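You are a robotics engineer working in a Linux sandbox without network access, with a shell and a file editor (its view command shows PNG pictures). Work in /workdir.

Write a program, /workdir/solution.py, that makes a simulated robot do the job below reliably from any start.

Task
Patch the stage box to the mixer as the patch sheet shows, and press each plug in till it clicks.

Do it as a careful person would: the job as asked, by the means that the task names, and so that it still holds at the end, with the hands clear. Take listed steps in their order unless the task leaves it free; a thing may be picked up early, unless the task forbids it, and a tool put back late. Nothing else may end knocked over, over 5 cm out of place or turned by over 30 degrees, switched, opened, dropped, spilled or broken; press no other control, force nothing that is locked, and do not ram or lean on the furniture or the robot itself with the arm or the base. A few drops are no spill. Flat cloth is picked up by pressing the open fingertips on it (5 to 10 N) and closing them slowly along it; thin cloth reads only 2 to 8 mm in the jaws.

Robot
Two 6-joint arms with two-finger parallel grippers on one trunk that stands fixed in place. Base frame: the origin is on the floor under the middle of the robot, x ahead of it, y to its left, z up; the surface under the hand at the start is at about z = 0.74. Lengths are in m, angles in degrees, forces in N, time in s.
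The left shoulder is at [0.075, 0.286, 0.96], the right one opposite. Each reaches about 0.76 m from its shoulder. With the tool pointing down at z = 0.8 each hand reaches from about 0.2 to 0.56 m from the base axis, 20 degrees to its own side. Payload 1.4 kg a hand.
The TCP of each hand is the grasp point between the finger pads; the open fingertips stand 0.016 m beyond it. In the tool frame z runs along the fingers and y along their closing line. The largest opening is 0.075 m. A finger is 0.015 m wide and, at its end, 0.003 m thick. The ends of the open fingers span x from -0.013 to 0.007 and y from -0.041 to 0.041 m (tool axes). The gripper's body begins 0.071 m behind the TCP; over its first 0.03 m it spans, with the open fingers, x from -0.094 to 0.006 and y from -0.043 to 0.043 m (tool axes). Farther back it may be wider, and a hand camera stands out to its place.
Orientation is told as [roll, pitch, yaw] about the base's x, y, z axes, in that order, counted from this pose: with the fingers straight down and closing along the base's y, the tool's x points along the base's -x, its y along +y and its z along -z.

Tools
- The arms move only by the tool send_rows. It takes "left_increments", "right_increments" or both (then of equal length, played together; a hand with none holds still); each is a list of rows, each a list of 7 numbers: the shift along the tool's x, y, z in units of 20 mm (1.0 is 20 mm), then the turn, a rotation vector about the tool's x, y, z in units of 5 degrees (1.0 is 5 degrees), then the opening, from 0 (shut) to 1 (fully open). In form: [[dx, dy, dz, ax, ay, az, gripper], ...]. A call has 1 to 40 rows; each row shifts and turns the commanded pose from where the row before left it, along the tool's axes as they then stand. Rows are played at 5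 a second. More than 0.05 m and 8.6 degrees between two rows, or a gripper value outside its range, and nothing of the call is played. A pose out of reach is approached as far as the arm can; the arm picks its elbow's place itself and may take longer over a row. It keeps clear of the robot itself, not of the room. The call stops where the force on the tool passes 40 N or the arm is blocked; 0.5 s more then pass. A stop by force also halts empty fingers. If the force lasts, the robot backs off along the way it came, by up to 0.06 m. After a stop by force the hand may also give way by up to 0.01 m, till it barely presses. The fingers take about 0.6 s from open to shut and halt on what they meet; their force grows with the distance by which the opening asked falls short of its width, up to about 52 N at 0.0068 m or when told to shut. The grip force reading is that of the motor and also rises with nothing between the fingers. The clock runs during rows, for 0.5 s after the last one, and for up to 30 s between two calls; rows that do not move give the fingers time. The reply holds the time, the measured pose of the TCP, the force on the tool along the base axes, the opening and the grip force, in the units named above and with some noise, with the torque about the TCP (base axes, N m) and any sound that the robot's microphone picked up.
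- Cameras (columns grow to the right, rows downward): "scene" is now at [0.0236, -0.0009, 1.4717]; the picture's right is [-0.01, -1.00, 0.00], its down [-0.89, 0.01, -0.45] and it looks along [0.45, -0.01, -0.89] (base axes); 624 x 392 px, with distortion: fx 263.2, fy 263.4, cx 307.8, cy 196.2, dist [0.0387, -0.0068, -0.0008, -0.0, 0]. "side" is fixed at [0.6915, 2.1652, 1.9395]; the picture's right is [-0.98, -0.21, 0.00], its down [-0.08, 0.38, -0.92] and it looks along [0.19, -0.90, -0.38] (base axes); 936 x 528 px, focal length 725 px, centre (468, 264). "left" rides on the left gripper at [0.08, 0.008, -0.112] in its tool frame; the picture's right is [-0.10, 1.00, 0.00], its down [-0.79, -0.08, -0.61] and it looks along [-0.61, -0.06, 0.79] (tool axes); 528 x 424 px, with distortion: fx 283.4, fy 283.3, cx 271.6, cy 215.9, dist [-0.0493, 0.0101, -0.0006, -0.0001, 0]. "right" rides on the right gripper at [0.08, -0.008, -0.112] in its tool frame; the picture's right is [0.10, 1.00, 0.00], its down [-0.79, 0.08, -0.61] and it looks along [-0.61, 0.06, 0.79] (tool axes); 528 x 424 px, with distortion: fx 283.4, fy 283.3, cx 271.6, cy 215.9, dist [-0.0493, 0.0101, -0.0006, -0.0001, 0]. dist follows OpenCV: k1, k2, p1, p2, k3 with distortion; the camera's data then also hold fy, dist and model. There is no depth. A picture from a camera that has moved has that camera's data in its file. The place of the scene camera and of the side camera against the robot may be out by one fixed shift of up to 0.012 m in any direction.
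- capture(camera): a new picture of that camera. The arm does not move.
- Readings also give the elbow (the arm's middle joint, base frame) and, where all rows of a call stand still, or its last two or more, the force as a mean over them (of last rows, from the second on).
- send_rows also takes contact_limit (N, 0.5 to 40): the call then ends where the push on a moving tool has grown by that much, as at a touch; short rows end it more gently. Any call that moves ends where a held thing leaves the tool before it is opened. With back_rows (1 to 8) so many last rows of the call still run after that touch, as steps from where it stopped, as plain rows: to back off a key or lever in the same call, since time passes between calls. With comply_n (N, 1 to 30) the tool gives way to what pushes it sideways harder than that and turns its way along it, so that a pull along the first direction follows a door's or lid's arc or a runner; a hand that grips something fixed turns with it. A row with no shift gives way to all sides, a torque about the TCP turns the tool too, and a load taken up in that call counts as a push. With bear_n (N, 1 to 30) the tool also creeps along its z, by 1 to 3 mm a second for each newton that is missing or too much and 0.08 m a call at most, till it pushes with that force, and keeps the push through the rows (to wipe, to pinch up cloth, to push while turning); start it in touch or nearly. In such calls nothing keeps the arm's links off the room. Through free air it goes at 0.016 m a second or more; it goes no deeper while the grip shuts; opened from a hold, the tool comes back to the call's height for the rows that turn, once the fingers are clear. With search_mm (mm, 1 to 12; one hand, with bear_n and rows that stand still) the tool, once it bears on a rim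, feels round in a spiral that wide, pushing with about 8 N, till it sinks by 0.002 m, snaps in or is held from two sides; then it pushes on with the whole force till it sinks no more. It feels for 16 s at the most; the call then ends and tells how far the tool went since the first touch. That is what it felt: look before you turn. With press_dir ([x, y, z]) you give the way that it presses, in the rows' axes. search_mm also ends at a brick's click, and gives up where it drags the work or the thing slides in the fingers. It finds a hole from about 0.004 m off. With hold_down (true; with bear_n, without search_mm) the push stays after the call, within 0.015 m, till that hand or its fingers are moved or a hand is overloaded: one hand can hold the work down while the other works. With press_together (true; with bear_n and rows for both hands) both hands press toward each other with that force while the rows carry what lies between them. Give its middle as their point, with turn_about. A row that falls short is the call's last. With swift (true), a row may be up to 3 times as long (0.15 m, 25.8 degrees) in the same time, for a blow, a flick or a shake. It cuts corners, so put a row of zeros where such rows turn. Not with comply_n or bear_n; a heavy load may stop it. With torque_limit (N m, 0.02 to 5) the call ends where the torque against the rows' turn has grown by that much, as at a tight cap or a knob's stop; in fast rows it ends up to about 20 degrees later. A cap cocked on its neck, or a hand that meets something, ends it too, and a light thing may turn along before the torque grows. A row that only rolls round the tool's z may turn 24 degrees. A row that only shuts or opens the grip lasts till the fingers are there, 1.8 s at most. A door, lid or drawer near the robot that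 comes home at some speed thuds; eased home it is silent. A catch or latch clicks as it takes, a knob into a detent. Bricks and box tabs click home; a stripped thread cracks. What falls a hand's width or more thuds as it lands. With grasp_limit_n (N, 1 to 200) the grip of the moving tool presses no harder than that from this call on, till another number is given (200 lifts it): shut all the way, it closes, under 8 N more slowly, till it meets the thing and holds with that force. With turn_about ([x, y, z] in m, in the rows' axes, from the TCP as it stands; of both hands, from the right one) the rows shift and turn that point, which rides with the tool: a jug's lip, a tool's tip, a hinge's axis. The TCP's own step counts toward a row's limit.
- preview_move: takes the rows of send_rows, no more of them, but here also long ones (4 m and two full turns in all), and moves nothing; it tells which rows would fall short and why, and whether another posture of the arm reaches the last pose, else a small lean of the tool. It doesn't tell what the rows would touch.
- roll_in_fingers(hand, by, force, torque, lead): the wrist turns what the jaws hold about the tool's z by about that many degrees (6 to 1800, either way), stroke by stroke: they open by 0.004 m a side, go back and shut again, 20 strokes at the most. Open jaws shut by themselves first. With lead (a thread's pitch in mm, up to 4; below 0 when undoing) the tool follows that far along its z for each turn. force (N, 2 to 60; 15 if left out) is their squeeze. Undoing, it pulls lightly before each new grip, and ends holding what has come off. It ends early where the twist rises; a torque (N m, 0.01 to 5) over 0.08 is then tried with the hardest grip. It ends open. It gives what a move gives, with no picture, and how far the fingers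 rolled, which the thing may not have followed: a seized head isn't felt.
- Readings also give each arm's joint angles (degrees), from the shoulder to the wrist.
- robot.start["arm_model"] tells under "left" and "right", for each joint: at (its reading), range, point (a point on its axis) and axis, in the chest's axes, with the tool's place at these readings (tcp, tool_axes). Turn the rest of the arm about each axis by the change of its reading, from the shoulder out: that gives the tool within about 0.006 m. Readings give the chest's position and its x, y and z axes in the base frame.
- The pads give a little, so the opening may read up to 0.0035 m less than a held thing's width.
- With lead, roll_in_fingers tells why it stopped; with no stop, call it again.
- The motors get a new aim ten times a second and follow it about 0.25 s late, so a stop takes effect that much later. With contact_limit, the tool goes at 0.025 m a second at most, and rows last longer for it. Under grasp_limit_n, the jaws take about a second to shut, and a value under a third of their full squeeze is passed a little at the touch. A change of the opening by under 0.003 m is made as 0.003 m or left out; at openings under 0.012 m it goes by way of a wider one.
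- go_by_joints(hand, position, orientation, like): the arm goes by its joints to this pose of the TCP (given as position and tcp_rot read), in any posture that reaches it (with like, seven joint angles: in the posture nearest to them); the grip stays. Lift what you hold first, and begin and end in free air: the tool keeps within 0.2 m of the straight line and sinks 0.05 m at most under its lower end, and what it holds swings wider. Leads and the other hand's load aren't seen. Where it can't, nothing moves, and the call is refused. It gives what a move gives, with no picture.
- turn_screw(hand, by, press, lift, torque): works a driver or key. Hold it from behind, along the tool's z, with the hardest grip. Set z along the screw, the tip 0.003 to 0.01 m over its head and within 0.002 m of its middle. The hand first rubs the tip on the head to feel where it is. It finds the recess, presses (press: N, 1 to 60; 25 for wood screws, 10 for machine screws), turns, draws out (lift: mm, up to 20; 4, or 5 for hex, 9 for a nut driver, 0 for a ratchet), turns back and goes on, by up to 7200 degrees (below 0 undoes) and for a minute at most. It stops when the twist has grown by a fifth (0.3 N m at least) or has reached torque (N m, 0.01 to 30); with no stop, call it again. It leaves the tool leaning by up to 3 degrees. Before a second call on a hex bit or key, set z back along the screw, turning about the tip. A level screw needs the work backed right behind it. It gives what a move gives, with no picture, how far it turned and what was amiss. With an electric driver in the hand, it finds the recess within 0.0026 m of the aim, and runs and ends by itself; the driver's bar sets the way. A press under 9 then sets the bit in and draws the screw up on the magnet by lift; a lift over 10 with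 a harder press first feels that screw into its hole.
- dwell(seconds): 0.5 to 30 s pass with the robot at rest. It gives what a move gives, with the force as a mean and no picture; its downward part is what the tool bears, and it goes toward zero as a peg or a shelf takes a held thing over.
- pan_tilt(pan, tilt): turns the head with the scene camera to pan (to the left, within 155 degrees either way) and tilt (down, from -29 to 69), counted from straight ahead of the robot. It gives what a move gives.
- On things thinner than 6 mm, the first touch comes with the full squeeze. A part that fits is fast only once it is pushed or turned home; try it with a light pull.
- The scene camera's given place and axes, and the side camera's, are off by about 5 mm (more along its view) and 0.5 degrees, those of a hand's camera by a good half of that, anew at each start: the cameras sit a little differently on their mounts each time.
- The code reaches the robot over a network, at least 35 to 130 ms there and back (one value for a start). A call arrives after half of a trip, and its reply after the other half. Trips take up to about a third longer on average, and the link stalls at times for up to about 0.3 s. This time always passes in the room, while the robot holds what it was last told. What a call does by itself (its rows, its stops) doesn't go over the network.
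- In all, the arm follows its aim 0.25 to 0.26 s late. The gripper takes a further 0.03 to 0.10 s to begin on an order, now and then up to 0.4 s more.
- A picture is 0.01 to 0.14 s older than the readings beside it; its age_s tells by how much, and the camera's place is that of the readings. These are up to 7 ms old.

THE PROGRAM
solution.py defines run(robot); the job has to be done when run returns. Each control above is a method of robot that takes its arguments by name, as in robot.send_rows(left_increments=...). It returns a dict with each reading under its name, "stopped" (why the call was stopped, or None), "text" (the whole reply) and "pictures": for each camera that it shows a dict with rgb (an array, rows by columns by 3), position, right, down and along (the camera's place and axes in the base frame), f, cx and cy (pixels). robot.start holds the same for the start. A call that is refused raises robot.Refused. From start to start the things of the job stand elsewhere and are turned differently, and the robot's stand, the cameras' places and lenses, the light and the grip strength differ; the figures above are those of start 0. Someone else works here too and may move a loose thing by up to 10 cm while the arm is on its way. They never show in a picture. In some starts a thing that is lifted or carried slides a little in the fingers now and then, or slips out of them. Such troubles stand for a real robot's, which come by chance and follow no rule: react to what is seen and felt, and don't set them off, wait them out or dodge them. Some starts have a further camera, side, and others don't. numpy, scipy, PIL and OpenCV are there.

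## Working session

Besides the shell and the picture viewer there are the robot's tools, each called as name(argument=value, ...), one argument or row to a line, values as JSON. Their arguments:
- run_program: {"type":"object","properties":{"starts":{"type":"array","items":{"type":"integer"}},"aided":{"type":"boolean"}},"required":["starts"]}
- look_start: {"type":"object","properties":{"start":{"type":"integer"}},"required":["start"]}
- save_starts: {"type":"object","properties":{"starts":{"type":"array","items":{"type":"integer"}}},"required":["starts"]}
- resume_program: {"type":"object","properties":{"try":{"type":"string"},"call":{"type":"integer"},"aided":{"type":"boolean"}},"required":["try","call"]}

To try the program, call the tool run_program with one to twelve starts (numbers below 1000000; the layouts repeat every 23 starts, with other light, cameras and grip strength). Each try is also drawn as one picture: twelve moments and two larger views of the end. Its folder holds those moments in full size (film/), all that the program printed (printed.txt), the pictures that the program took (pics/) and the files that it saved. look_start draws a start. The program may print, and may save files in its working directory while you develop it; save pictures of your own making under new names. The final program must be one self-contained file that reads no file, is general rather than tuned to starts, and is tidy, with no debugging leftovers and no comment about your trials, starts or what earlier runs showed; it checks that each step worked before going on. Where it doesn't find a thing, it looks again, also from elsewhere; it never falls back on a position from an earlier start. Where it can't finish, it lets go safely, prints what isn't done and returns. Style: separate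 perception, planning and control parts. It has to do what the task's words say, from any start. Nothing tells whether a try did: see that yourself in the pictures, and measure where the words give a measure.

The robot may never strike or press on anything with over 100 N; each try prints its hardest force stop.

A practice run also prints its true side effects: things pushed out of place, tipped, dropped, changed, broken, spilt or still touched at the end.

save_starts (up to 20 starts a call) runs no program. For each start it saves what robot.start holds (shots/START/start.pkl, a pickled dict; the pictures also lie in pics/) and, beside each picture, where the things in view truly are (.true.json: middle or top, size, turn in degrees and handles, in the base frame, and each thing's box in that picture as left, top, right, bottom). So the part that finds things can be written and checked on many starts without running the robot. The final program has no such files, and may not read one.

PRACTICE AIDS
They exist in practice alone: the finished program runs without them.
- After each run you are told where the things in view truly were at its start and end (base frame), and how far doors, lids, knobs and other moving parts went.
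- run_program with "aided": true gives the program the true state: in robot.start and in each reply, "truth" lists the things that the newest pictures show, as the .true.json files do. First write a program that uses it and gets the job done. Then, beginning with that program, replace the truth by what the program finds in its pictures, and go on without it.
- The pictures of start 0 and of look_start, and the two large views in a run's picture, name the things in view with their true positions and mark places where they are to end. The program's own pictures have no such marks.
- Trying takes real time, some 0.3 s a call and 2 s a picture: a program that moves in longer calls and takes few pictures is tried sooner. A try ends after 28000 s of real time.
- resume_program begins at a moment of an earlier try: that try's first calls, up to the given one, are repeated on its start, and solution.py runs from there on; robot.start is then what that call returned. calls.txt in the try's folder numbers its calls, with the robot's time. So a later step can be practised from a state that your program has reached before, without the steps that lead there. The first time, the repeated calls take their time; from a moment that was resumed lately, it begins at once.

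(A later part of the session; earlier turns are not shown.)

```bash
cd /workdir && cat src/30_panels.py src/35_plugs.py
```

```text
# ======================================================================================================================
# Perception: the mixer and the stage box
# ======================================================================================================================
# A panel's frame lies in its top, in the middle of its row of sockets: z up, the white marks toward -x.

PANELS = ("mixer", "stage box")
SOCKET_NAMES = {"mixer": "123456", "stage box": "ABCDEF"}
SOCKET_PITCH = 44 * MM
SOCKET_Y = (2.5 - np.arange(6)) * SOCKET_PITCH
PANEL_HEIGHT, PANEL_HALF_WIDTH, FLANGE_HEIGHT = 52 * MM, 142 * MM, 0.9 * MM
PANEL_X = {"mixer": (-155 * MM, 25 * MM), "stage box": (-58 * MM, 25 * MM)}
NOMINAL_TABLE = 0.74


def panel_edges(name):
    edges = Edges()
    for y in SOCKET_Y:
        edges.add_rectangle(np.array([-12.85 * MM, y, 1.6 * MM]), 2.25 * MM * X, 2.5 * MM * Y, 1.5 * MM)
        if name == "mixer":
            edges.add_rectangle(np.array([-29.8 * MM, y, 0]), 8.5 * MM * X, 15 * MM * Y, 3 * MM)
            edges.add_circle(np.array([-51.8 * MM, y, 9.2 * MM]), 5.1 * MM, 10, mix=(1, -0.5, -0.5), weight=0.7)
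            edges.add_circle(np.array([-76.8 * MM, y, 9.2 * MM]), 5.1 * MM, 10, mix=(-1, 0, 1), weight=0.7)
        else:
            for side in (-1, 1):
                corner = np.array([0, y + side * 13.6 * MM, FLANGE_HEIGHT])
                edges.add_line(corner - 13 * MM * X, corner + 13 * MM * X, 4 * MM, side * Y, mix=(-2, 0, 2), weight=0.7)
    if name == "stage box":
        edges.add_rectangle(np.array([-36.8 * MM, 0, 0]), 17 * MM * X, 138 * MM * Y, 4 * MM, mix=(0.7, 0.3, 0))
        edges.add_line((25 * MM, -0.135, 0), (25 * MM, 0.135, 0), 8 * MM, X, mix=(1, 0, 0), weight=0.3)
    return edges.table()


PANEL_EDGES = {name: panel_edges(name) for name in PANELS}


def panel_sketch(name, pitch):
    """A rough drawing of the far part of a panel's top, from x = 22 mm toward the robot."""
    scale = 4
    sketch = np.zeros((scale * (112 if name == "mixer" else 80), scale * 284, 3), np.float32)
    sketch[:] = (0.27, 0.27, 0.29) if name == "mixer" else (0.2, 0.35, 0.65)

    def patch(x, y, length, width, colour):
        corners = [(round(scale * (142 - y + k * width / 2)), round(scale * (22 - x + k * length / 2))) for k in (-1, 1)]
        cv2.rectangle(sketch, *corners, colour, -1)

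    if name == "stage box":
        patch(-37, 0, 34, 276, (0.9,) * 3)
    for y in SOCKET_Y / MM:
        patch(0, y, 31, 27, (0.2,) * 3)
        patch(0, y, 16, 16, (0.05,) * 3)
        patch(-13, y, 5, 5, (0.9,) * 3)
        if name == "mixer":
            patch(-30, y, 17, 30, (0.9,) * 3)
            patch(-30, y, 11, 8, (0.55,) * 3)
        else:
            patch(-31, y, 13, 10, (0.6,) * 3)
            patch(-47, y, 7, 22, (0.7,) * 3)
    return cv2.resize(sketch, None, fx=MM / scale / pitch, fy=MM / scale / pitch, interpolation=cv2.INTER_AREA)


def panel_candidates(picture, name, height, count=4):
    """Poses at which a panel's sketch matches the picture best."""
    pitch, x_range, y_range = 2.5 * MM, (-0.3, 0.27), (-0.45, 0.45)

    def detail(image):
        both = np.dstack([image.min(2), image[..., 2] - image[..., 0]])
        return both - cv2.GaussianBlur(both, (0, 0), 5)

    sketch = detail(panel_sketch(name, pitch))
    found = []
    for yaw in np.arange(-16, 17, 4) * DEG:
        for rise in (-0.012, 0, 0.012):
            plane = frame(turn(yaw * Z), (0.45, -0.05, height + rise))
            flat, seen = picture.flatten(plane, x_range, y_range, pitch, picture.tones)
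            seen = cv2.erode(seen.astype(np.uint8), np.ones((7, 7), np.uint8))
            match = cv2.matchTemplate(detail(flat) * seen[..., None], sketch, cv2.TM_CCORR)
            for _ in range(2):
                _, value, _, (column, row) = cv2.minMaxLoc(match)
                cv2.circle(match, (column, row), 8, 0, -1)
                found.append((value, plane @ shift(x_range[1] - row * pitch - 22 * MM,
                                                   y_range[1] - column * pitch - PANEL_HALF_WIDTH)))
    best = []
    for _, pose in sorted(found, key=lambda item: -item[0]):
        if all(np.linalg.norm(pose[:2, 3] - other[:2, 3]) > 0.02 for other in best):
            best.append(pose)
    return best[:count]


def fit_panel(picture, name, pose, shift_spread, turn_spread):
    """Fits a panel near a pose that is known to within the given spreads."""
    def model(at):
        edges = PANEL_EDGES[name]
        points, on_knob = apply(at, edges[:, :3]), edges[:, 2] > 5 * MM
        return edges[picture.shows(points, 2 * MM) & (on_knob | ~picture.under_cords(points))]

    reaches = (9, 6, 4, 3, 2, 2) if shift_spread > 3 * MM else (5, 3, 2, 2)
    return fit_pose(picture, model, pose, springs(shift_spread, turn_spread), reaches)


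def find_panel(picture, name, height):
    """Finds a panel anywhere in a picture, or None where it cannot be told from one that is a socket farther along."""
    def best(poses, spread):
        return max((fit_panel(picture, name, pose, spread, 4 * DEG) for pose in poses), key=lambda fit: fit.merit)

    fit = best(panel_candidates(picture, name, height), 0.02)
    for _ in range(3):
        rival = best([fit.pose @ shift(y=k * SOCKET_PITCH) for k in (-2, -1, 1, 2)], 3 * MM)
        if rival.merit < fit.merit - 8:
            return fit if fit.share > 0.6 and fit.count > 80 else None
        fit = max(fit, rival, key=lambda fit: fit.merit)
    return None


def off_by_a_socket(picture, name, fit):
    """Whether the panel fits the picture better one socket farther along."""
    return any(fit_panel(picture, name, fit.pose @ shift(y=k * SOCKET_PITCH), 2 * MM, 0.7 * DEG).merit > fit.merit + 12 for k in (-1, 1))


def socket_pose(panel, index):
    """The pose of a plug that is home in a socket."""
    return panel @ shift(0, SOCKET_Y[index], FLANGE_HEIGHT)


# ======================================================================================================================
# Perception: the plugs
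# ======================================================================================================================
# A plug's frame lies on its axis where the nose meets the body: z toward the cord, the white stripe toward -x.

KINDS = ("female", "male")
PANEL_OF = {"female": "stage box", "male": "mixer"}
NOSE_LENGTH, NOSE_RADIUS = {"female": 11 * MM, "male": 13.9 * MM}, {"female": 8.9 * MM, "male": 7.9 * MM}
HOME_DEPTH = {"female": 9.9 * MM, "male": 11.8 * MM}
PLUG_RADIUS, BAND_RADIUS, BOOT_RADII = 9.9 * MM, 10.15 * MM, (9.6 * MM, 4.4 * MM)
BAND, TAIL = (22.85 * MM, 40.65 * MM), 57.2 * MM
STRIPE, STRIPE_HALF_WIDTH, STRIPE_RADIUS = (3.2 * MM, 37.8 * MM), 1.7 * MM, 10.05 * MM
AT_BAND = shift(z=np.mean(BAND))
SILVER = 0.4


def plug_edges(picture, pose, colour, kind, with_stripe, with_nose=True):
    """The edges of a plug that the picture should show."""
    eye = apply(inverse(pose), picture.pose[:3, 3])
    bearing, distance = np.arctan2(eye[1], eye[0]), max(np.hypot(*eye[:2]), 0.02)
    edges, mix, silver = Edges(), COLOUR_MIXES[colour], kind == "male"
    tip = -NOSE_LENGTH[kind]

    def outline(ends, radii, count, sign, **more):
        taper = (radii[0] - radii[1]) / (ends[1] - ends[0])
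        cosine = (radii[0] - taper * (eye[2] - ends[0])) / distance
        for out in ring(bearing + np.arccos(cosine) * np.array([-1, 1])) if abs(cosine) < 0.6 else ():
            if not (with_stripe and out[0] < -0.85 and radii[1] >= PLUG_RADIUS):
                a, b = (radius * out + z * Z for radius, z in zip(radii, ends))
                edges.add(a + np.linspace(0.15, 0.85, count)[:, None] * (b - a), unit(b - a), sign * out, **more)

    def arc(z, radius, angles, way, **more):
        edges.add(radius * ring(angles) + z * Z, np.cross(Z, ring(angles)), way * Z, **more)

    plain = dict(either=True, weight=0.3 if silver else 0.6)
    outline((tip, 0), [NOSE_RADIUS[kind]] * 2, 4, 1, **plain)
    outline((0, BAND[0]), [PLUG_RADIUS] * 2, 8, 1, **plain)
    outline(BAND, [BAND_RADIUS] * 2, 7, -1, mix=mix)
    outline((BAND[1], TAIL), BOOT_RADII, 4, 1, weight=0.6)
    near = bearing + np.linspace(-1.1, 1.1, 11)
    bare = near[np.cos(near) > -0.85] if with_stripe else near
    arc(BAND[0], BAND_RADIUS, bare, 1, mix=mix)
    arc(BAND[1], BAND_RADIUS - 0.7 * MM, bare, -1, mix=mix)
    arc(tip, NOSE_RADIUS[kind] - 0.5 * MM, near + np.pi * (eye[2] < tip), -1, **plain)
    if silver and eye[2] < tip - 0.5 * distance:
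        arc(tip, NOSE_RADIUS[kind] - 0.5 * MM, near, -1, **plain)
    if abs(eye[2] - TAIL) < 0.35 * distance:
        arc(TAIL, BOOT_RADII[1], bearing + np.array([-0.25, 0, 0.25]), 1, mix=mix, weight=0.6)
    frontal = np.clip(-2.5 * np.cos(bearing) - 0.5, 0, 1)
    for z, way in zip(STRIPE, (1, -1)) if with_stripe and frontal else ():
        edges.add(z * Z - STRIPE_RADIUS * X, Y, way * Z, mix=np.eye(3)[np.argmin(mix)], weight=4 * frontal)
        edges.add(np.linspace(STRIPE[0] + 2 * MM, STRIPE[1] - 2 * MM, 15)[:, None] * Z - STRIPE_RADIUS * X
                  + way * STRIPE_HALF_WIDTH * Y, Z, -way * Y, weight=frontal)
    table = edges.table()
    points = apply(pose, table[:, :3])
    return table[picture.shows(points) & ~picture.under_cords(points, colour) & (with_nose | (table[:, 2] > 0))]


class Likeness:
    """How much a picture looks like a plug of some colour at each of many poses. It is sampled on a grid that is laid
    round the plug's near side, so the plug's roll does not matter."""

    ALONG = np.array([-9, -4, 6, 11, 16, 20, 25.5, 28.5, 31.5, 34.5, 37, 44.5, 48.5, 52.5, 61, 66]) * MM
    ACROSS = np.r_[-13, np.arange(-9, 9.1, 1.2), 13] * MM
    NOSE, BODY, BAND, BOOT, CORD = slice(0, 2), slice(2, 6), slice(6, 11), slice(11, 14), slice(14, 16)

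    def __init__(self, picture, poses, colour, unhidden=False):
        axis, origin = poses[:, :3, 2], poses[:, :3, 3]
        sight = picture.pose[:3, 3] - origin
        side = unit(np.cross(axis, sight))
        near = np.cross(side, axis)
        radius = np.interp(self.ALONG, (-2 * MM, 0, BAND[1], TAIL, 0.06), (8 * MM, 0.01, 0.01, 4 * MM, 2 * MM))
        bulge = np.sqrt(np.maximum(radius[:, None] ** 2 - self.ACROSS ** 2, 0))
        grid = np.stack(np.broadcast_arrays(self.ALONG[:, None], self.ACROSS, bulge), -1)
        points = origin[:, None] + grid.reshape(-1, 3) @ np.stack([axis, side, near], 1)
        self.shown = np.ones(bulge.shape, bool) if unhidden else picture.shows(points[0]).reshape(bulge.shape)
        values = picture.sample(picture.project(points), picture.shade(colour)).reshape((-1,) + bulge.shape + (4,))
        coloured, bright, pale, covered = np.moveaxis(values, -1, 0)
        inner, core, outer = np.abs(self.ACROSS) < 8 * MM, np.abs(self.ACROSS) < 3.5 * MM, np.abs(self.ACROSS) > 0.012

        level = np.maximum(self._mean(bright, self.BAND, inner, 0.5), 0.12)
        ridge = (pale[:, :, 3:-3] - 0.5 * (pale[:, :, 1:-5] + pale[:, :, 5:-1])) / level[:, None, None]
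        weights = self.shown[:, 3:-3] * np.array([0] * 2 + [1] * 4 + [1.5] * 5 + [0] * 5)[:, None]
        stripe = ((np.minimum(ridge, 0.6) * weights).sum(1) / np.maximum(weights.sum(0), 5)).max(1)

        front = np.where((self.shown & inner)[:6], bright[:, :6], np.nan).reshape(len(poses), -1)
        shown = np.isfinite(front[0]).sum()
        self.front = np.sort(front)[:, int(0.4 * shown)] / np.sqrt(level) * (1 if shown >= 20 else np.nan)
        self.band = self._mean(coloured, self.BAND, inner)
        cord = np.minimum(self._mean(coloured, self.CORD, core, 0.3) * 2, 1)
        self.score = (np.minimum(self.band, 0.5) * 2 + self.band - self._mean(coloured, self.BAND, outer)
                      - 2 * self._mean(coloured, self.BODY, inner) - 2 * self._mean(coloured, self.BOOT, core)
                      + np.clip(1.4 - 2 * self._mean(bright * (1 - 0.7 * covered), self.BOOT, core, 0.4 * level) / level, -1, 0.7)
                      + 0.7 * cord + 1.5 * stripe)
        self.rough_score = self.score + 0.3 * cord - 1.2 * stripe

    def _mean(self, values, rows, columns, otherwise=0.0):
        shown = self.shown[rows] & columns
        return values[:, rows][:, shown].mean(1) if shown.sum() >= 3 else np.zeros(len(values)) + otherwise


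def refine_likeness(picture, colour, prior, stiffness, rounds=4, count=300):
    """Searches round a pose, as far as its information matrix allows, for the best likeness to a plug."""
    random = np.random.default_rng(0)
    root = np.linalg.cholesky(np.linalg.inv(stiffness))
    centre, shape = np.zeros(6), 1.3 * np.eye(6)
    for _ in range(rounds):
        draws = np.vstack([centre, centre + random.normal(size=(count, 6)) @ shape.T])
        steps = draws @ root.T
        pivoted = np.c_[steps[:, :3] + np.cross(steps[:, 3:], AT_BAND[:3, 3]), steps[:, 3:] * (1, 1, 0)]
        poses = prior @ AT_BAND @ step_pose(pivoted) @ inverse(AT_BAND)
        score = Likeness(picture, poses, colour).score - 0.02 * (draws ** 2).sum(1)
        best = np.argsort(-score)[:count // 15]
        centre, shape = draws[best[0]], np.linalg.cholesky(0.7 * np.cov(draws[best].T) + 0.05 * shape @ shape.T)
    return poses[best]


def find_stripe(picture, pose, colour):
    """Goes round the near side of a plug's band for a gap in its colour; a glint, unlike the stripe, leaves the colour
    in the light. Returns the pose rolled to have its stripe there, and how clear the gap is, from 0 to 1."""
    eye = apply(inverse(pose), picture.pose[:3, 3])
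    angles = np.arctan2(eye[1], eye[0]) + np.arange(-72, 73, 3) * DEG
    points = apply(pose, (BAND_RADIUS * ring(angles) + np.linspace(25, 36, 6)[:, None, None] * MM * Z).reshape(-1, 3))
    shown = picture.shows(points, 0.5 * MM).reshape(6, -1, 1)
    light = (picture.sample(picture.project(points)).reshape(6, -1, 3) * shown).sum(0) / np.maximum(shown.sum(0), 1)
    mix, shown = np.array(COLOUR_MIXES[colour]), shown.sum((0, 2)) >= 2
    amount, apart = light @ mix / mix.clip(0).sum(), (angles - angles[:, None]) / DEG
    gap, *flanks = (shown & (np.abs(apart - middle) < width) for middle, width in ((0, 10), (-27, 8), (27, 8)))
    clearness = 1.0 * (gap.sum(1) >= 6)
    for values in (amount, amount / (light.max(1) + 0.004)):
        inside, *beside = (part @ values / np.maximum(part.sum(1), 1) for part in [gap] + flanks)
        beside = np.sort(np.where([flank.sum(1) >= 3 for flank in flanks], beside, np.max(beside, 0)), 0)
        clearness = np.minimum(clearness, 1 - np.clip(inside / np.maximum(beside.mean(0), 1e-4), 0, 1))
    clearness *= (beside[1] > 0.25) * np.clip(beside[0] / np.maximum(beside[1], 0.01) + 0.6, 0, 1)
    best = np.convolve(clearness, np.ones(3), "same").argmax()
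    return pose @ frame(turn((angles[best] - np.pi) * Z)), clearness[best]


class PlugFit(Fit):
    """A plug's fit, with whether its stripe shows, its likeness score, and how bright its front is."""

    def __init__(self, fit, likeness, with_stripe):
        self.__dict__.update(fit.__dict__, with_stripe=with_stripe)
        self.score, self.band, self.front = likeness.score[0], likeness.band[0], likeness.front[0]

    def kind(self):
        return None if np.isnan(self.front) else KINDS[int(self.front > SILVER)]

    def good(self):
        """Whether the fit bears out a plug that was expected there."""
        if self.count <= 15:
            return self.count > 9 and self.share > 0.8
        return (self.share > 0.62 and self.score > 2.0 or self.share > 0.75 and self.band > 0.3
                or self.share > 0.7 and self.count > 32 or self.share > 0.88 and self.count > 19)

    def convincing(self, least_score):
        """Whether the fit shows a plug where none was expected."""
        return self.count > 36 and (self.share > 0.72 and self.score > least_score
                                    or self.share > 0.6 and self.band > 0.93 and self.score > least_score - 0.3)


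def fit_plug(picture, colour, kind, prior, stiffness, with_nose=True, least_score=-np.inf):
    """Fits a plug near a pose with the given information matrix. Its kind may be None, for not known."""
    starts = refine_likeness(picture, colour, prior, stiffness)
    likeness = Likeness(picture, starts[:1], colour)
    if likeness.score[0] < least_score:
        return PlugFit(Fit(prior, np.zeros((6, 6)), 0.0, 0.0), likeness, False)
    kind = kind or KINDS[int(likeness.front[0] > SILVER)]

    def attempt(pose, with_stripe, reaches):
        roll = step_between(prior, pose)[5]
        anchor = prior @ frame(turn(roll * Z)) if roll ** 2 * stiffness[5, 5] > 4 else prior
        fit = fit_pose(picture, lambda at: plug_edges(picture, at, colour, kind, with_stripe, with_nose), pose,
                       stiffness, reaches, anchor)
        step = step_between(anchor, fit.pose)
        return fit.merit - 0.3 * step @ stiffness @ step, fit, with_stripe

    def attempts(poses, reaches):
        for pose in poses:
            rolled, clearness = find_stripe(picture, pose, colour)
            striped = [attempt(rolled, True, reaches)] if clearness > 0.4 else []
            yield from striped
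            if clearness < 0.75 or striped[0][1].share < 0.8:
                yield attempt(unrolled(pose, prior), False, reaches)

    def best(options):
        return max(options, key=lambda option: option[0])

    chosen = best(attempts([starts[0], starts[4], prior], (6, 4, 3, 2, 2)))
    if chosen[1].share < 0.9:
        sight = unit(apply(chosen[1].pose, AT_BAND[:3, 3]) - picture.pose[:3, 3])
        chosen = best([chosen, *attempts(frame(position=np.outer((-10, -5, 5, 10), sight * MM)) @ chosen[1].pose, (4, 3, 2, 2))])
    _, fit, with_stripe = chosen
    rolled, clearness = find_stripe(picture, fit.pose, colour)
    if clearness < 0.3 if with_stripe else clearness > 0.55:
        _, fit, with_stripe = attempt(unrolled(fit.pose, prior) if with_stripe else rolled, not with_stripe, (3, 2, 2))
    return PlugFit(fit, Likeness(picture, fit.pose[None], colour), with_stripe)


# A plug as one picture shows it in its socket: its pose, how far its band is from home, and that offset's information matrix.
Sight = namedtuple("Sight", "pose offset information")


def sight_in_socket(picture, colour, kind, home):
    """Fits a plug that should stand at the pose `home`; None if it is not seen. Its distance from the eye is not trusted."""
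    stiffness, band = springs((0.7 * MM, 0.7 * MM, 5 * MM), 4 * DEG), AT_BAND[:3, 3]
    fit = fit_plug(picture, colour, kind, home, stiffness, with_nose=False)
    if not (fit.good() or fit.share > 0.55 and fit.count > 20):
        return None
    carry, ray = np.c_[np.eye(3), np.cross(band, np.eye(3))], unit(apply(inverse(home), picture.pose[:3, 3]) - band)
    covariance = (4 * carry @ np.linalg.inv(fit.information + stiffness) @ carry.T
                  + (0.4 * MM / fit.share ** 2) ** 2 * (np.eye(3) + 100 * np.outer(ray, ray)))
    return Sight(fit.pose, apply(inverse(home) @ fit.pose, band) - band, np.linalg.inv(covariance))


def height_in_socket(sights):
    """How far a plug that may lean a little in its socket stands above home, and the spread of that."""
    covariance = np.linalg.inv(np.diag([(2.2 * MM) ** -2] * 2 + [0]) + sum(sight.information for sight in sights))
    return covariance[2] @ sum(sight.information @ sight.offset for sight in sights), np.sqrt(covariance[2, 2])


def unrolled(pose, like):
    """A plug's pose, rolled about its axis to be as near as may be to another."""
    turned = pose[:3, :3].T @ like[:3, :3]
    return pose @ frame(turn(np.arctan2(turned[1, 0] - turned[0, 1], turned[0, 0] + turned[1, 1]) * Z))


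def lying_poses(point, headings, slopes=0.0):
    """Poses of a plug with its band at a point and its stripe upward; the cord leaves toward each heading."""
    return frame(turn_about(Z, headings) @ turn_about(Y, np.pi / 2 - np.asarray(slopes)), point) @ inverse(AT_BAND)


def band_spots(picture, colour, height, count=40):
    """Pixels at which a patch of the colour is about as large as a plug's band would be at that height."""
    mask = picture.shade(colour)[..., 0]
    rows, columns = np.mgrid[0:picture.height:8, 0:picture.width:8]
    points = picture.on_level(np.c_[columns.ravel(), rows.ravel()], height)
    sizes = picture.focal[0] * 2 * PLUG_RADIUS / ((points - picture.pose[:3, 3]) @ picture.pose[:3, 2])
    sizes = cv2.resize(sizes.reshape(rows.shape).astype(np.float32), mask.shape[::-1])
    merit = np.zeros_like(mask)
    for size in 13 * 1.4 ** np.arange(5):
        patch = cv2.GaussianBlur(mask, (0, 0), 0.3 * size) - cv2.GaussianBlur(mask, (0, 0), 0.9 * size)
        merit = np.where(np.abs(np.log(np.maximum(sizes, 1) / size)) < 0.18, patch, merit)
    spots = []
    while len(spots) < count:
        _, value, _, spot = cv2.minMaxLoc(merit)
        if value < 0.11:
            break
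        cv2.circle(merit, spot, round(0.8 * float(sizes[spot[::-1]])), 0, -1)
        spots.append(spot)
    return spots


def guess_poses(picture, colour, spot, height, slopes):
    """Likely poses of a plug whose band shows at a pixel and is at about that height, as (likeness, pose), best first."""
    headings, slopes, offsets = (a.ravel() for a in np.meshgrid(np.arange(0, 360, 15) * DEG, np.multiply(slopes, DEG),
                                                                (-4 * MM, 0, 4 * MM), indexing="ij"))
    poses = lying_poses(picture.on_level([spot], height + 6 * MM)[0], headings, slopes)
    side = unit(np.cross(poses[:, :3, 2], -picture.rays([spot])[0]))
    poses[:, :3, 3] += offsets[:, None] * side - 7 * MM * np.cross(side, poses[:, :3, 2])
    scores = Likeness(picture, poses, colour, unhidden=True).rough_score
    rivals = np.where(np.cos(headings - headings[:, None]) > np.cos(35 * DEG), scores, -np.inf).max(1)
    return [(scores[k], poses[k]) for k in np.argsort(-scores) if scores[k] >= rivals[k]]


def fit_at_spot(picture, colour, kind, spot, table, least_score):
    """The fit of a plug whose band shows at a pixel, or None. It may lie on the table, or else lean or hang higher up."""
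    lying = springs((2.5 * MM, 4 * MM, 4 * MM), (10 * DEG, 4 * DEG, 1.0), AT_BAND)
    guess = guess_poses(picture, colour, spot, table + PLUG_RADIUS, [0])[0][1]
    fit = fit_plug(picture, colour, kind, guess, lying, least_score=least_score - 0.1)
    best, bar = (fit, fit.merit + 12) if fit.convincing(least_score) else (None, -np.inf)
    if best and best.share > 0.85:
        return best

    def leeway(pose):
        return springs((4 * MM, 4 * MM, 0.012), 17 * DEG, frame(pose[:3, :3].T @ facing(picture.rays([spot])[0]), AT_BAND[:3, 3]))

    def edges(pose):
        return plug_edges(picture, pose, colour, kind or "female", False)

    trials = [(score, fit_pose(picture, edges, guess, leeway(guess), (6, 4, 3, 2))) for height in (0.03, 0.055, 0.08, 0.105)
              for score, guess in guess_poses(picture, colour, spot, table + height, (-35, 0, 35, 70))[:4] if score > least_score - 0.5]
    for score, trial in sorted(trials, key=lambda pair: -pair[0] - pair[1].count / 8)[:4]:
        if trial.count > 18 and not (best and best.share > 0.85):
            fit = fit_plug(picture, colour, kind, trial.pose, leeway(trial.pose), least_score=least_score)
            if fit.convincing(least_score) and fit.merit > bar and apply(fit.pose, AT_BAND[:3, 3])[2] > table:
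                best, bar = fit, fit.merit
    return best


def find_plugs(picture, colour, kind, table, worth_trying, least_score):
    """The fits of all plugs of a colour (and kind, or None) that show at spots of a picture which are worth trying."""
    scores = {spot: guess_poses(picture, colour, spot, table + 0.03, (-30, 0, 40))[0][0]
              for spot in band_spots(picture, colour, table + 0.025) if worth_trying(spot)}
    found = []
    for spot in sorted(scores, key=scores.get, reverse=True)[:8]:
        if scores[spot] > 1.5 and all(picture.off_ray(spot, apply(fit.pose, AT_BAND[:3, 3])) > 0.012 for fit in found):
            fit = fit_at_spot(picture, colour, kind, spot, table, least_score)
            if fit and worth_trying(picture.project(apply(fit.pose, AT_BAND[:3, 3]))):
                found += [fit] if all(separation(fit.pose, known.pose)[0] > 0.015 for known in found) else []
    return found
```

```bash
cd /workdir && sed -n 1,380p src/80_job.py
```

```text
# ======================================================================================================================
# The job
# ======================================================================================================================

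CALIBRATION_VIEWS = [(0.26, (0, -5, 0)), (0.21, (-20, -30, -25)), (0.22, (15, 10, -70)), (0.22, (-15, 5, 35)),
                     (0.2, (10, -40, 10))]
INSPECTION_VIEWS = [(hand, orientation) for orientation in ((0, -25, -50), (0, -22, -15), (0, -12, -80)) for hand in HANDS]
END_ON, STEEP, RAISED = 22 * DEG, 0.62, 2.5 * MM
SOCKET_TRIES = [(0, None), (0, 14 * MM * Y), (1.5 * MM, -14 * MM * Y), (-1.5 * MM, 17 * MM * X), (3 * MM, -18 * MM * X),
                (-3 * MM, None)]
SIDES = np.arange(36) * 10 * DEG


def odds_near(points, hint, spread):
    return (1 + (np.linalg.norm((points - hint)[:, :2], axis=1) / spread) ** 2) ** -2.0


class Plug:
    """One end of a lead: its socket, its last known pose, and the odds of its stripe being on each side of that pose."""

    def __init__(self, colour, kind, socket_name):
        self.colour, self.kind, self.panel = colour, kind, PANEL_OF[kind]
        self.index = SOCKET_NAMES[self.panel].index(socket_name)
        self.pose, self.odds, self.partner = None, np.ones(len(SIDES)), None
        self.setbacks, self.hold_ups, self.failed_grasps, self.failed_meetings = 0, 0, [], []

    def __str__(self):
        return f"{self.colour} {self.kind} plug"

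    def socket(self, calibration):
        return socket_pose(calibration.panel(self.panel), self.index)

    def middle(self):
        return apply(self.pose, 22 * MM * Z)

    def mismatch(self, fit):
        """Below 0 where a fit of the lead's colour looks like this end rather than the other."""
        looks = np.nan_to_num(fit.front - SILVER) * (10 if self.kind == "female" else -10)
        near = self.pose is not None and np.linalg.norm(fit.pose[:3, 3] - self.pose[:3, 3]) < 0.015
        return max(looks, -1.5) - 0.7 * near + 2 * (1 - fit.share)

    def note(self, fit, picture, afresh=False):
        """Takes in a fit. Where it shows no stripe, the pose is rolled to where the stripe most likely is."""
        self.pose = fit.pose
        if fit.with_stripe:
            self.odds = np.where(SIDES == 0, 1, 0.002)
            return
        outward = -ring(SIDES)
        points = apply(fit.pose, (STRIPE_RADIUS * outward[:, None] + np.linspace(*STRIPE, 6)[:, None] * Z).reshape(-1, 3))
        shown = (picture.shows(points) & ~picture.under_cords(points, self.colour)).reshape(len(SIDES), -1).mean(1)
        shown *= np.clip((outward @ unit(apply(inverse(fit.pose), picture.pose[:3, 3]) * (1, 1, 0)) - 0.2) / 0.25, 0, 1)
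        odds = (1 if afresh else self.odds) * (1 - 0.97 * shown ** 2)
        best = (np.exp(3 * np.cos(SIDES - SIDES[:, None])) @ odds).argmax()
        self.pose, self.odds = fit.pose @ frame(turn(SIDES[best] * Z)), np.roll(odds, -best)


class Job:
    """Carries out the patch, one plug after the other."""

    def __init__(self, robot):
        self.calibration = Calibration()
        self.arms = Arms(robot, self.calibration)
        self.room = Room(self.calibration)
        self.plugs, self.random = [], np.random.default_rng(0)
        self.hand = self.held = self.held_in_sight = self.leash = self.picked_at = None
        self.panel_fits, self.checked_panels = [], set()

    # ---- getting about

    def posture(self, hand):
        return Posture(hand, self.arms.joints(hand), self.arms.opening(hand), self.held if hand == self.hand else None)

    def travel(self, hand, joints, opening=None, stride=3):
        """Goes to joint angles by a free way; the fingers are set first. An empty hand works free of a cord that has
        hooked on."""
        if np.abs(joints - self.arms.joints(hand)).max() < 1.5 * DEG and opening is None:
            return
        if opening is not None:
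            self.arms.grip(hand, opening)
        for _ in range(6):
            if self.arms.travel(hand, self.route(hand, joints), stride):
                return
            if hand == self.hand:
                break
            self.give_way(hand)
            stride = 1
        raise HeldUp(hand)

    def route(self, hand, joints):
        load = (self.held, self.leash) if hand == self.hand else ()
        return plan_route(self.room, hand, self.arms.joints(hand), joints, self.arms.opening(hand), self.posture(OTHER[hand]), *load)

    def give_way(self, hand):
        joints = plan_giving_way(self.room, hand, self.arms.tool(hand), self.arms.lags[hand], self.posture(OTHER[hand]), self.random)
        with suppress(Trouble):
            self.arms.travel(hand, self.route(hand, joints), 1)

    def travel_to(self, hand, pose, opening=None):
        joints, margin = solve_joints(hand, pose)
        if margin < 0.5 * DEG:
            raise Trouble(f"the {hand} hand cannot reach its place")
        self.travel(hand, joints, opening)

    def park(self, hand):
        self.travel(hand, PARKING[hand])

    def view(self, hand, target, distance, orientation, opening=None):
        """A picture of a point, with the tool about at an orientation that is given as for the left hand."""
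        self.park(OTHER[hand])
        rotation = tool_rotation(*np.multiply(orientation, (SIDE[hand], 1, SIDE[hand])))
        self.travel(hand, plan_view(self.room, hand, np.asarray(target), distance, rotation, self.posture(OTHER[hand])), opening)
        return self.arms.picture(hand)

    def look_down(self, target, distance, wobble=0.0, slant=0.0):
        """A picture from above, by the nearer hand or by the one that holds a plug."""
        hand = self.hand or HANDS[int(target[1] < self.mixer_row()[1] / 2)]
        out = target - arm_base(hand)
        orientation = (0, 8 - slant, SIDE[hand] * np.arctan2(out[1], out[0]) / DEG) + self.random.normal(0, wobble, 3) * (1, 1, 2)
        return self.view(hand, target, distance, orientation, None if self.hand else FULL_OPENING)

    def places(self):
        """Points on the table and on the panels at which a plug might lie."""
        points = box_corners(np.arange(0.17, 0.7, 0.02), np.arange(-0.75, 0.75, 0.04), [0])
        points[:, 2] = self.room.ground(points) + PLUG_RADIUS
        return points[(self.room.sheet.gap(points) > 0) & (self.room.gap_to_panels(points) > 0.5 * PLUG_RADIUS)]

    def sweep(self, points, odds, count, wobble=0.0):
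        """Yields pictures that cover more and more of some points, the likeliest first. What lies by a panel is easily
        overlooked."""
        nearness = np.exp(-((points[:, None] - points) ** 2 @ (1, 1, 4)) / 0.07 ** 2)
        plainness = np.where(self.room.gap_to_panels(points) > 0.05, 0.98, 0.75)
        for _ in range(count):
            aim = (nearness @ odds).argmax()
            odds = odds * (1 - 0.6 * nearness[aim])
            try:
                picture = self.look_down(points[aim], 0.3, wobble)
            except Trouble:
                continue
            yield picture
            eye = picture.pose[:3, 3]
            seen = [picture.shows(points + 0.03 * way) for way in (X, -X, Y, -Y)] + [
                unit(eye - points)[:, 2] > STEEP, ~self.room.behind_panels(points, eye), ~picture.under_cords(points)]
            odds = odds * (1 - plainness * np.all(seen, 0))

    # ---- the panels

    def mixer_row(self):
        """The middle of the mixer's sockets, as far as it is known yet."""
        for name, behind in zip(PANELS, (0, 0.12)):
            if name in self.calibration.place_of:
                return apply(self.calibration.panel(name), -behind * X)
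        return np.array([0.4, -0.05, NOMINAL_TABLE + PANEL_HEIGHT])

    def sight_panels(self, picture, names=PANELS, leeway=0.01):
        """Looks for panels anywhere in a picture. Returns whether all were found."""
        fits = {name: find_panel(picture, name, self.calibration.table() + PANEL_HEIGHT) for name in names}
        for name, fit in fits.items():
            if fit is not None:
                moved = name not in self.calibration.place_of or separation(self.calibration.panel(name), fit.pose)[0] > leeway
                self.calibration.add_sight(picture.hand, picture.read, picture.pose, name, fit, moved)
        if any(fits.values()):
            self.calibration.solve()
        return all(fits.values())

    def calibrate(self):
        """Shows the panels to each hand's camera from several sides."""
        for hand in HANDS:
            pictures = []
            for distance, orientation in CALIBRATION_VIEWS * 3:
                lost = len(pictures) > 0 and len(self.calibration.sights[hand]) < len(pictures)
                target = self.mixer_row() + (0.02, 0.02 * SIDE[hand], 0) + lost * self.random.uniform(-1, 1, 3) * (0.06, 0.15, 0)
                try:
                    pictures.append(self.view(hand, target, distance + 0.05 * lost, orientation, FULL_OPENING))
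                except Trouble:
                    continue
                self.sight_panels(pictures[-1], leeway=0.045 if len(self.calibration.sights[hand]) < 5 else 0.02)
                if len(self.calibration.place_of) == len(PANELS):
                    self.room.keep_off_sheet()
                    if len(pictures) >= len(CALIBRATION_VIEWS) and len(self.calibration.sights[hand]) >= 6:
                        break
            else:
                raise Trouble(f"the {hand} hand's camera does not find the mixer and the stage box")
            self.calibration.mount_fits[hand] = fit_mount(hand, pictures)
            self.calibration.solve()

    def find_panel_again(self, name):
        for wobble in (0, 10, 15, 20):
            target = apply(self.calibration.panel(name), -0.02 * X) + self.random.normal(0, wobble * 2 * MM, 3) * (1, 1, 0)
            with suppress(Trouble):
                if self.sight_panels(self.look_down(target, 0.25, wobble), [name], leeway=3 * MM):
                    return self.checked_panels.add(name)

    def panels_in_place(self, picture):
        """Checks the panels that a picture shows enough of, and looks for any that is not where it was."""
        for name in PANELS:
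            fit = fit_panel(picture, name, self.calibration.panel(name), 5 * MM, 2 * DEG)
            steep = unit(picture.pose[:3, 3] - fit.pose[:3, 3])[2] > 0.5
            if steep and fit.expected > 60 and (fit.share < 0.35 or separation(self.calibration.panel(name), fit.pose)[0] > 0.012):
                self.find_panel_again(name)

    # ---- the sheet

    def read_sheet(self):
        """Looks at the sheet till each of its cells has read the same twice, and lists the plugs that it calls for."""
        readings = {(row, column): [] for row in range(len(ROW_X)) for column in COLUMN_Y}
        target, sheet = apply(self.calibration.panel("stage box"), (0.2, 0, 0.07)), None
        for number in range(16):
            wobble = self.random.normal(0, min(number / 3, 1), 3)
            try:
                picture = self.view(HANDS[(number + 1) % 2], target + wobble * (0, 0.03 if sheet is not None else 0.1, 0.02),
                                    0.38, (0, -46, 0) + 6 * wobble, FULL_OPENING)
            except Trouble:
                continue
            pose = find_sheet(picture, self.calibration.table())
            if pose is None:
                continue
            sheet = pose
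            self.room.keep_off_sheet(sheet)
            for cell, texts in readings.items():
                texts += filter(None, [read_cell(picture, sheet, *cell)])
            unsure = unsure_cells(readings)
            if not unsure:
                break
            target = apply(sheet, np.mean([(ROW_X[row], 0.6 * COLUMN_Y[column], 0) for row, column in unsure], 0))
        else:
            raise Trouble("the patch sheet cannot be read")
        for row in range(len(ROW_X)):
            ends = [Plug(readings[row, "lead"][-1], kind, readings[row, PANEL_OF[kind]][-1]) for kind in KINDS]
            ends[0].partner, ends[1].partner = ends[::-1]
            self.plugs += ends

    # ---- finding plugs

    def loose_plugs(self):
        return [plug for plug in self.plugs if plug not in self.room.seated]

    def scan(self, picture, colours, near=None):
        """Notes the loose plugs of some colours that a picture shows (within 0.15 of a point), and returns them."""
        found, table = [], self.calibration.table()

        def worth_trying(spot):
            return (-picture.rays([spot])[0, 2] > STEEP and all(picture.off_ray(spot, band) > 0.015 for band in seated)
                    and (near is None or picture.off_ray(spot, near) < 0.15))

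        for colour in colours:
            seated = [apply(plug.socket(self.calibration), AT_BAND[:3, 3]) for plug in self.room.seated if plug.colour == colour]
            ends = [plug for plug in self.loose_plugs() if plug.colour == colour]
            least_score = 2.3 if any(end.setbacks for end in ends) else 2.8
            fits = find_plugs(picture, colour, None if ends[1:] else ends[0].kind, table, worth_trying, least_score) if ends else []
            for plug, fit in sorted(((plug, fit) for plug in ends for fit in fits), key=lambda pair: pair[0].mismatch(pair[1])):
                if plug not in found and fit in fits and (plug.mismatch(fit) < 0 or len(ends) == 1):
                    plug.note(fit, picture, afresh=True)
                    found.append(plug)
                    fits.remove(fit)
        return found

    def survey(self):
        points, beside_mixer = self.places(), apply(self.calibration.panel("mixer"), [(-0.07, y, 0) for y in (-0.29, 0.26, 0.4)])
        for picture in self.sweep(points, np.max([odds_near(points, hint, 0.15) for hint in beside_mixer], 0), 8):
            self.scan(picture, {plug.colour for plug in self.plugs if plug.pose is None})
            if all(plug.pose is not None for plug in self.plugs):
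                break

    def look_closely(self, plug):
        """Looks where a plug is thought to lie, and at what lies round it. Returns whether it is there."""
        target = plug.middle()
        target[2] = min(target[2], self.room.ground(target) + 0.03)
        try:
            picture = self.look_down(target, 0.22, min(6 * plug.setbacks, 15), 35 * (abs(plug.pose[2, 2]) > 0.8))
        except Trouble:
            return False
        found = self.scan(picture, HUES, target)
        if plug not in found:
            fit = fit_plug(picture, plug.colour, plug.kind, plug.pose, springs(0.012, 10 * DEG, AT_BAND))
            if fit.good() and fit.count > 30 and fit.score > 2:
                plug.note(fit, picture, afresh=True)
                found.append(plug)
        self.panels_in_place(picture)
        return plug in found and np.linalg.norm(plug.middle() - target) < 0.06

    def look_into_sockets(self, plugs):
        """Looks at plugs of one panel from side after side, till each is surely home in its socket. Returns how far above
        home each that is there stands."""
        name, sights, unsure = plugs[0].panel, {}, plugs
        for hand, orientation in INSPECTION_VIEWS:
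            target = np.mean([apply(plug.socket(self.calibration), 0.015 * Z) for plug in unsure], 0)
            try:
                picture = self.view(hand, target, 0.22, orientation, FULL_OPENING)
            except Trouble:
                continue
            panel = fit_panel(picture, name, self.calibration.panel(name), 5 * MM, 0.7 * DEG)
            if panel.share < 0.4:
                self.find_panel_again(name)
                continue
            for plug in unsure:
                home = socket_pose(panel.pose, plug.index) @ shift(z=NOSE_LENGTH[plug.kind] - HOME_DEPTH[plug.kind])
                sight = sight_in_socket(picture, plug.colour, plug.kind, home)
                if sight is not None:
                    sights[plug], plug.pose = sights.get(plug, []) + [sight], sight.pose
            unsure = [plug for plug in unsure if plug not in sights or np.dot(height_in_socket(sights[plug]), (1, 2)) > RAISED]
            if not unsure:
                break
        return {plug: height_in_socket(sights[plug])[0] for plug in sights}

    def locate(self, plug):
        """Ends with the plug's pose known from a close look."""
        if plug.pose is not None and separation(plug.pose, plug.socket(self.calibration))[0] < 0.04:
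            height = self.look_into_sockets([plug]).get(plug, np.inf)
            self.room.seated += [plug] * int(height < RAISED)
            if height < np.inf:
                return
        for _ in range(2):
            before = plug.pose
            if before is not None and self.look_closely(plug):
                return
            if plug.pose is before:
                break
        points, hints = self.places(), [end.middle() for end in (plug, plug.partner) if end.pose is not None] + [self.mixer_row()]
        odds = odds_near(points, hints[0], 0.1) + 0.02 + 0.15 * (np.abs(self.room.gap_to_panels(points - 0.02 * Z) - 0.03) < 0.03)
        if plug.partner in self.room.seated:
            odds *= np.clip((CORD_LENGTH + 0.08 - np.linalg.norm(points - plug.partner.middle(), axis=1)) / 0.2, 0, 1)
        for picture in self.sweep(points, odds, 10, min(5 * plug.setbacks, 12)):
            if plug in self.scan(picture, [plug.colour]) and self.look_closely(plug):
                return
        raise Trouble(f"the {plug} is nowhere to be seen")

    def refit(self, plug, picture, shifts, turns, about=AT_BAND, at_socket=False):
        """Follows a plug into a new picture; returns its pose with the roll it had, or None if it is not seen. At its
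        socket its nose need not show, but its stripe has to."""
        before, at_socket = plug.pose, at_socket or stands_in(plug.pose, plug.socket(self.calibration))
        if abs(unit(picture.pose[:3, 3] - plug.middle()) @ before[:3, 2]) > np.cos(END_ON):
            return before
        fit = fit_plug(picture, plug.colour, plug.kind, before, springs(shifts, turns, about), not at_socket)
        if not fit.good() or at_socket and not fit.with_stripe:
            return None
        plug.note(fit, picture)
        return unrolled(fit.pose, before)

    # ---- handling a plug

    def trailed(self, plug, point):
        """Where a plug's tail will be once the other end of its cord has been taken to a point."""
        tail = apply(plug.pose, TAIL * Z)
        slack = np.sqrt(max((CORD_LENGTH - 0.06) ** 2 - (point[2] - tail[2]) ** 2, 0.01))
        way = (point - tail) * (1, 1, 0)
        return tail + unit(way) * max(np.linalg.norm(way) - slack, 0)

    def planner(self, plug):
        partner, socket = plug.partner, plug.socket(self.calibration)
        if partner in self.room.seated:
            point, spare = apply(partner.socket(self.calibration), TAIL * Z), 0.09 + 0.015 * min(plug.setbacks, 4)
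        else:
            point, spare = self.trailed(plug if partner.pose is None else partner, apply(socket, (TAIL + 0.03) * Z)), 0.05
        self.leash = Leash(point, CORD_LENGTH - spare)
        return GraspPlanner(self.room, socket, self.leash, plug.setbacks, plug.failed_meetings)

    def neighbours(self, *plugs):
        others = [other for other in self.loose_plugs() if other not in plugs and other.pose is not None]
        return np.array([apply(other.pose, PLUG_SPINE) for other in others]).reshape(-1, 3)

    def check_grip(self, plug):
        if not self.arms.holds_plug(self.hand):
            raise Trouble(f"the {plug} is not in the {self.hand} hand")

    def study_grasp(self, plug, at_socket=False):
        """Sees how the plug sits in the hand that holds it, and returns the picture. Behind a cord it is not taken to
        have slipped far."""
        self.check_grip(plug)
        picture = self.arms.picture(self.hand)
        plug.pose = picture.tool @ inverse(self.held)
        across = unit(self.held[:3, 1] * (1, 1, 0))
        pinch = frame(np.c_[np.cross(across, Z), across, Z], self.held[2, 3] * Z)
        hidden = at_socket and picture.under_cords(apply(plug.pose, PLUG_SPINE[1:]), plug.colour).any()
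        for give in (0.8,) if hidden else (2.5, 7):
            seen = self.refit(plug, picture, (give * MM, MM, give * MM), (2 * DEG, 2.4 * give * DEG, 10 * DEG), pinch, at_socket)
            if seen is not None:
                break
        self.held, self.held_in_sight = inverse(plug.pose) @ picture.tool, seen is not None
        return picture
```

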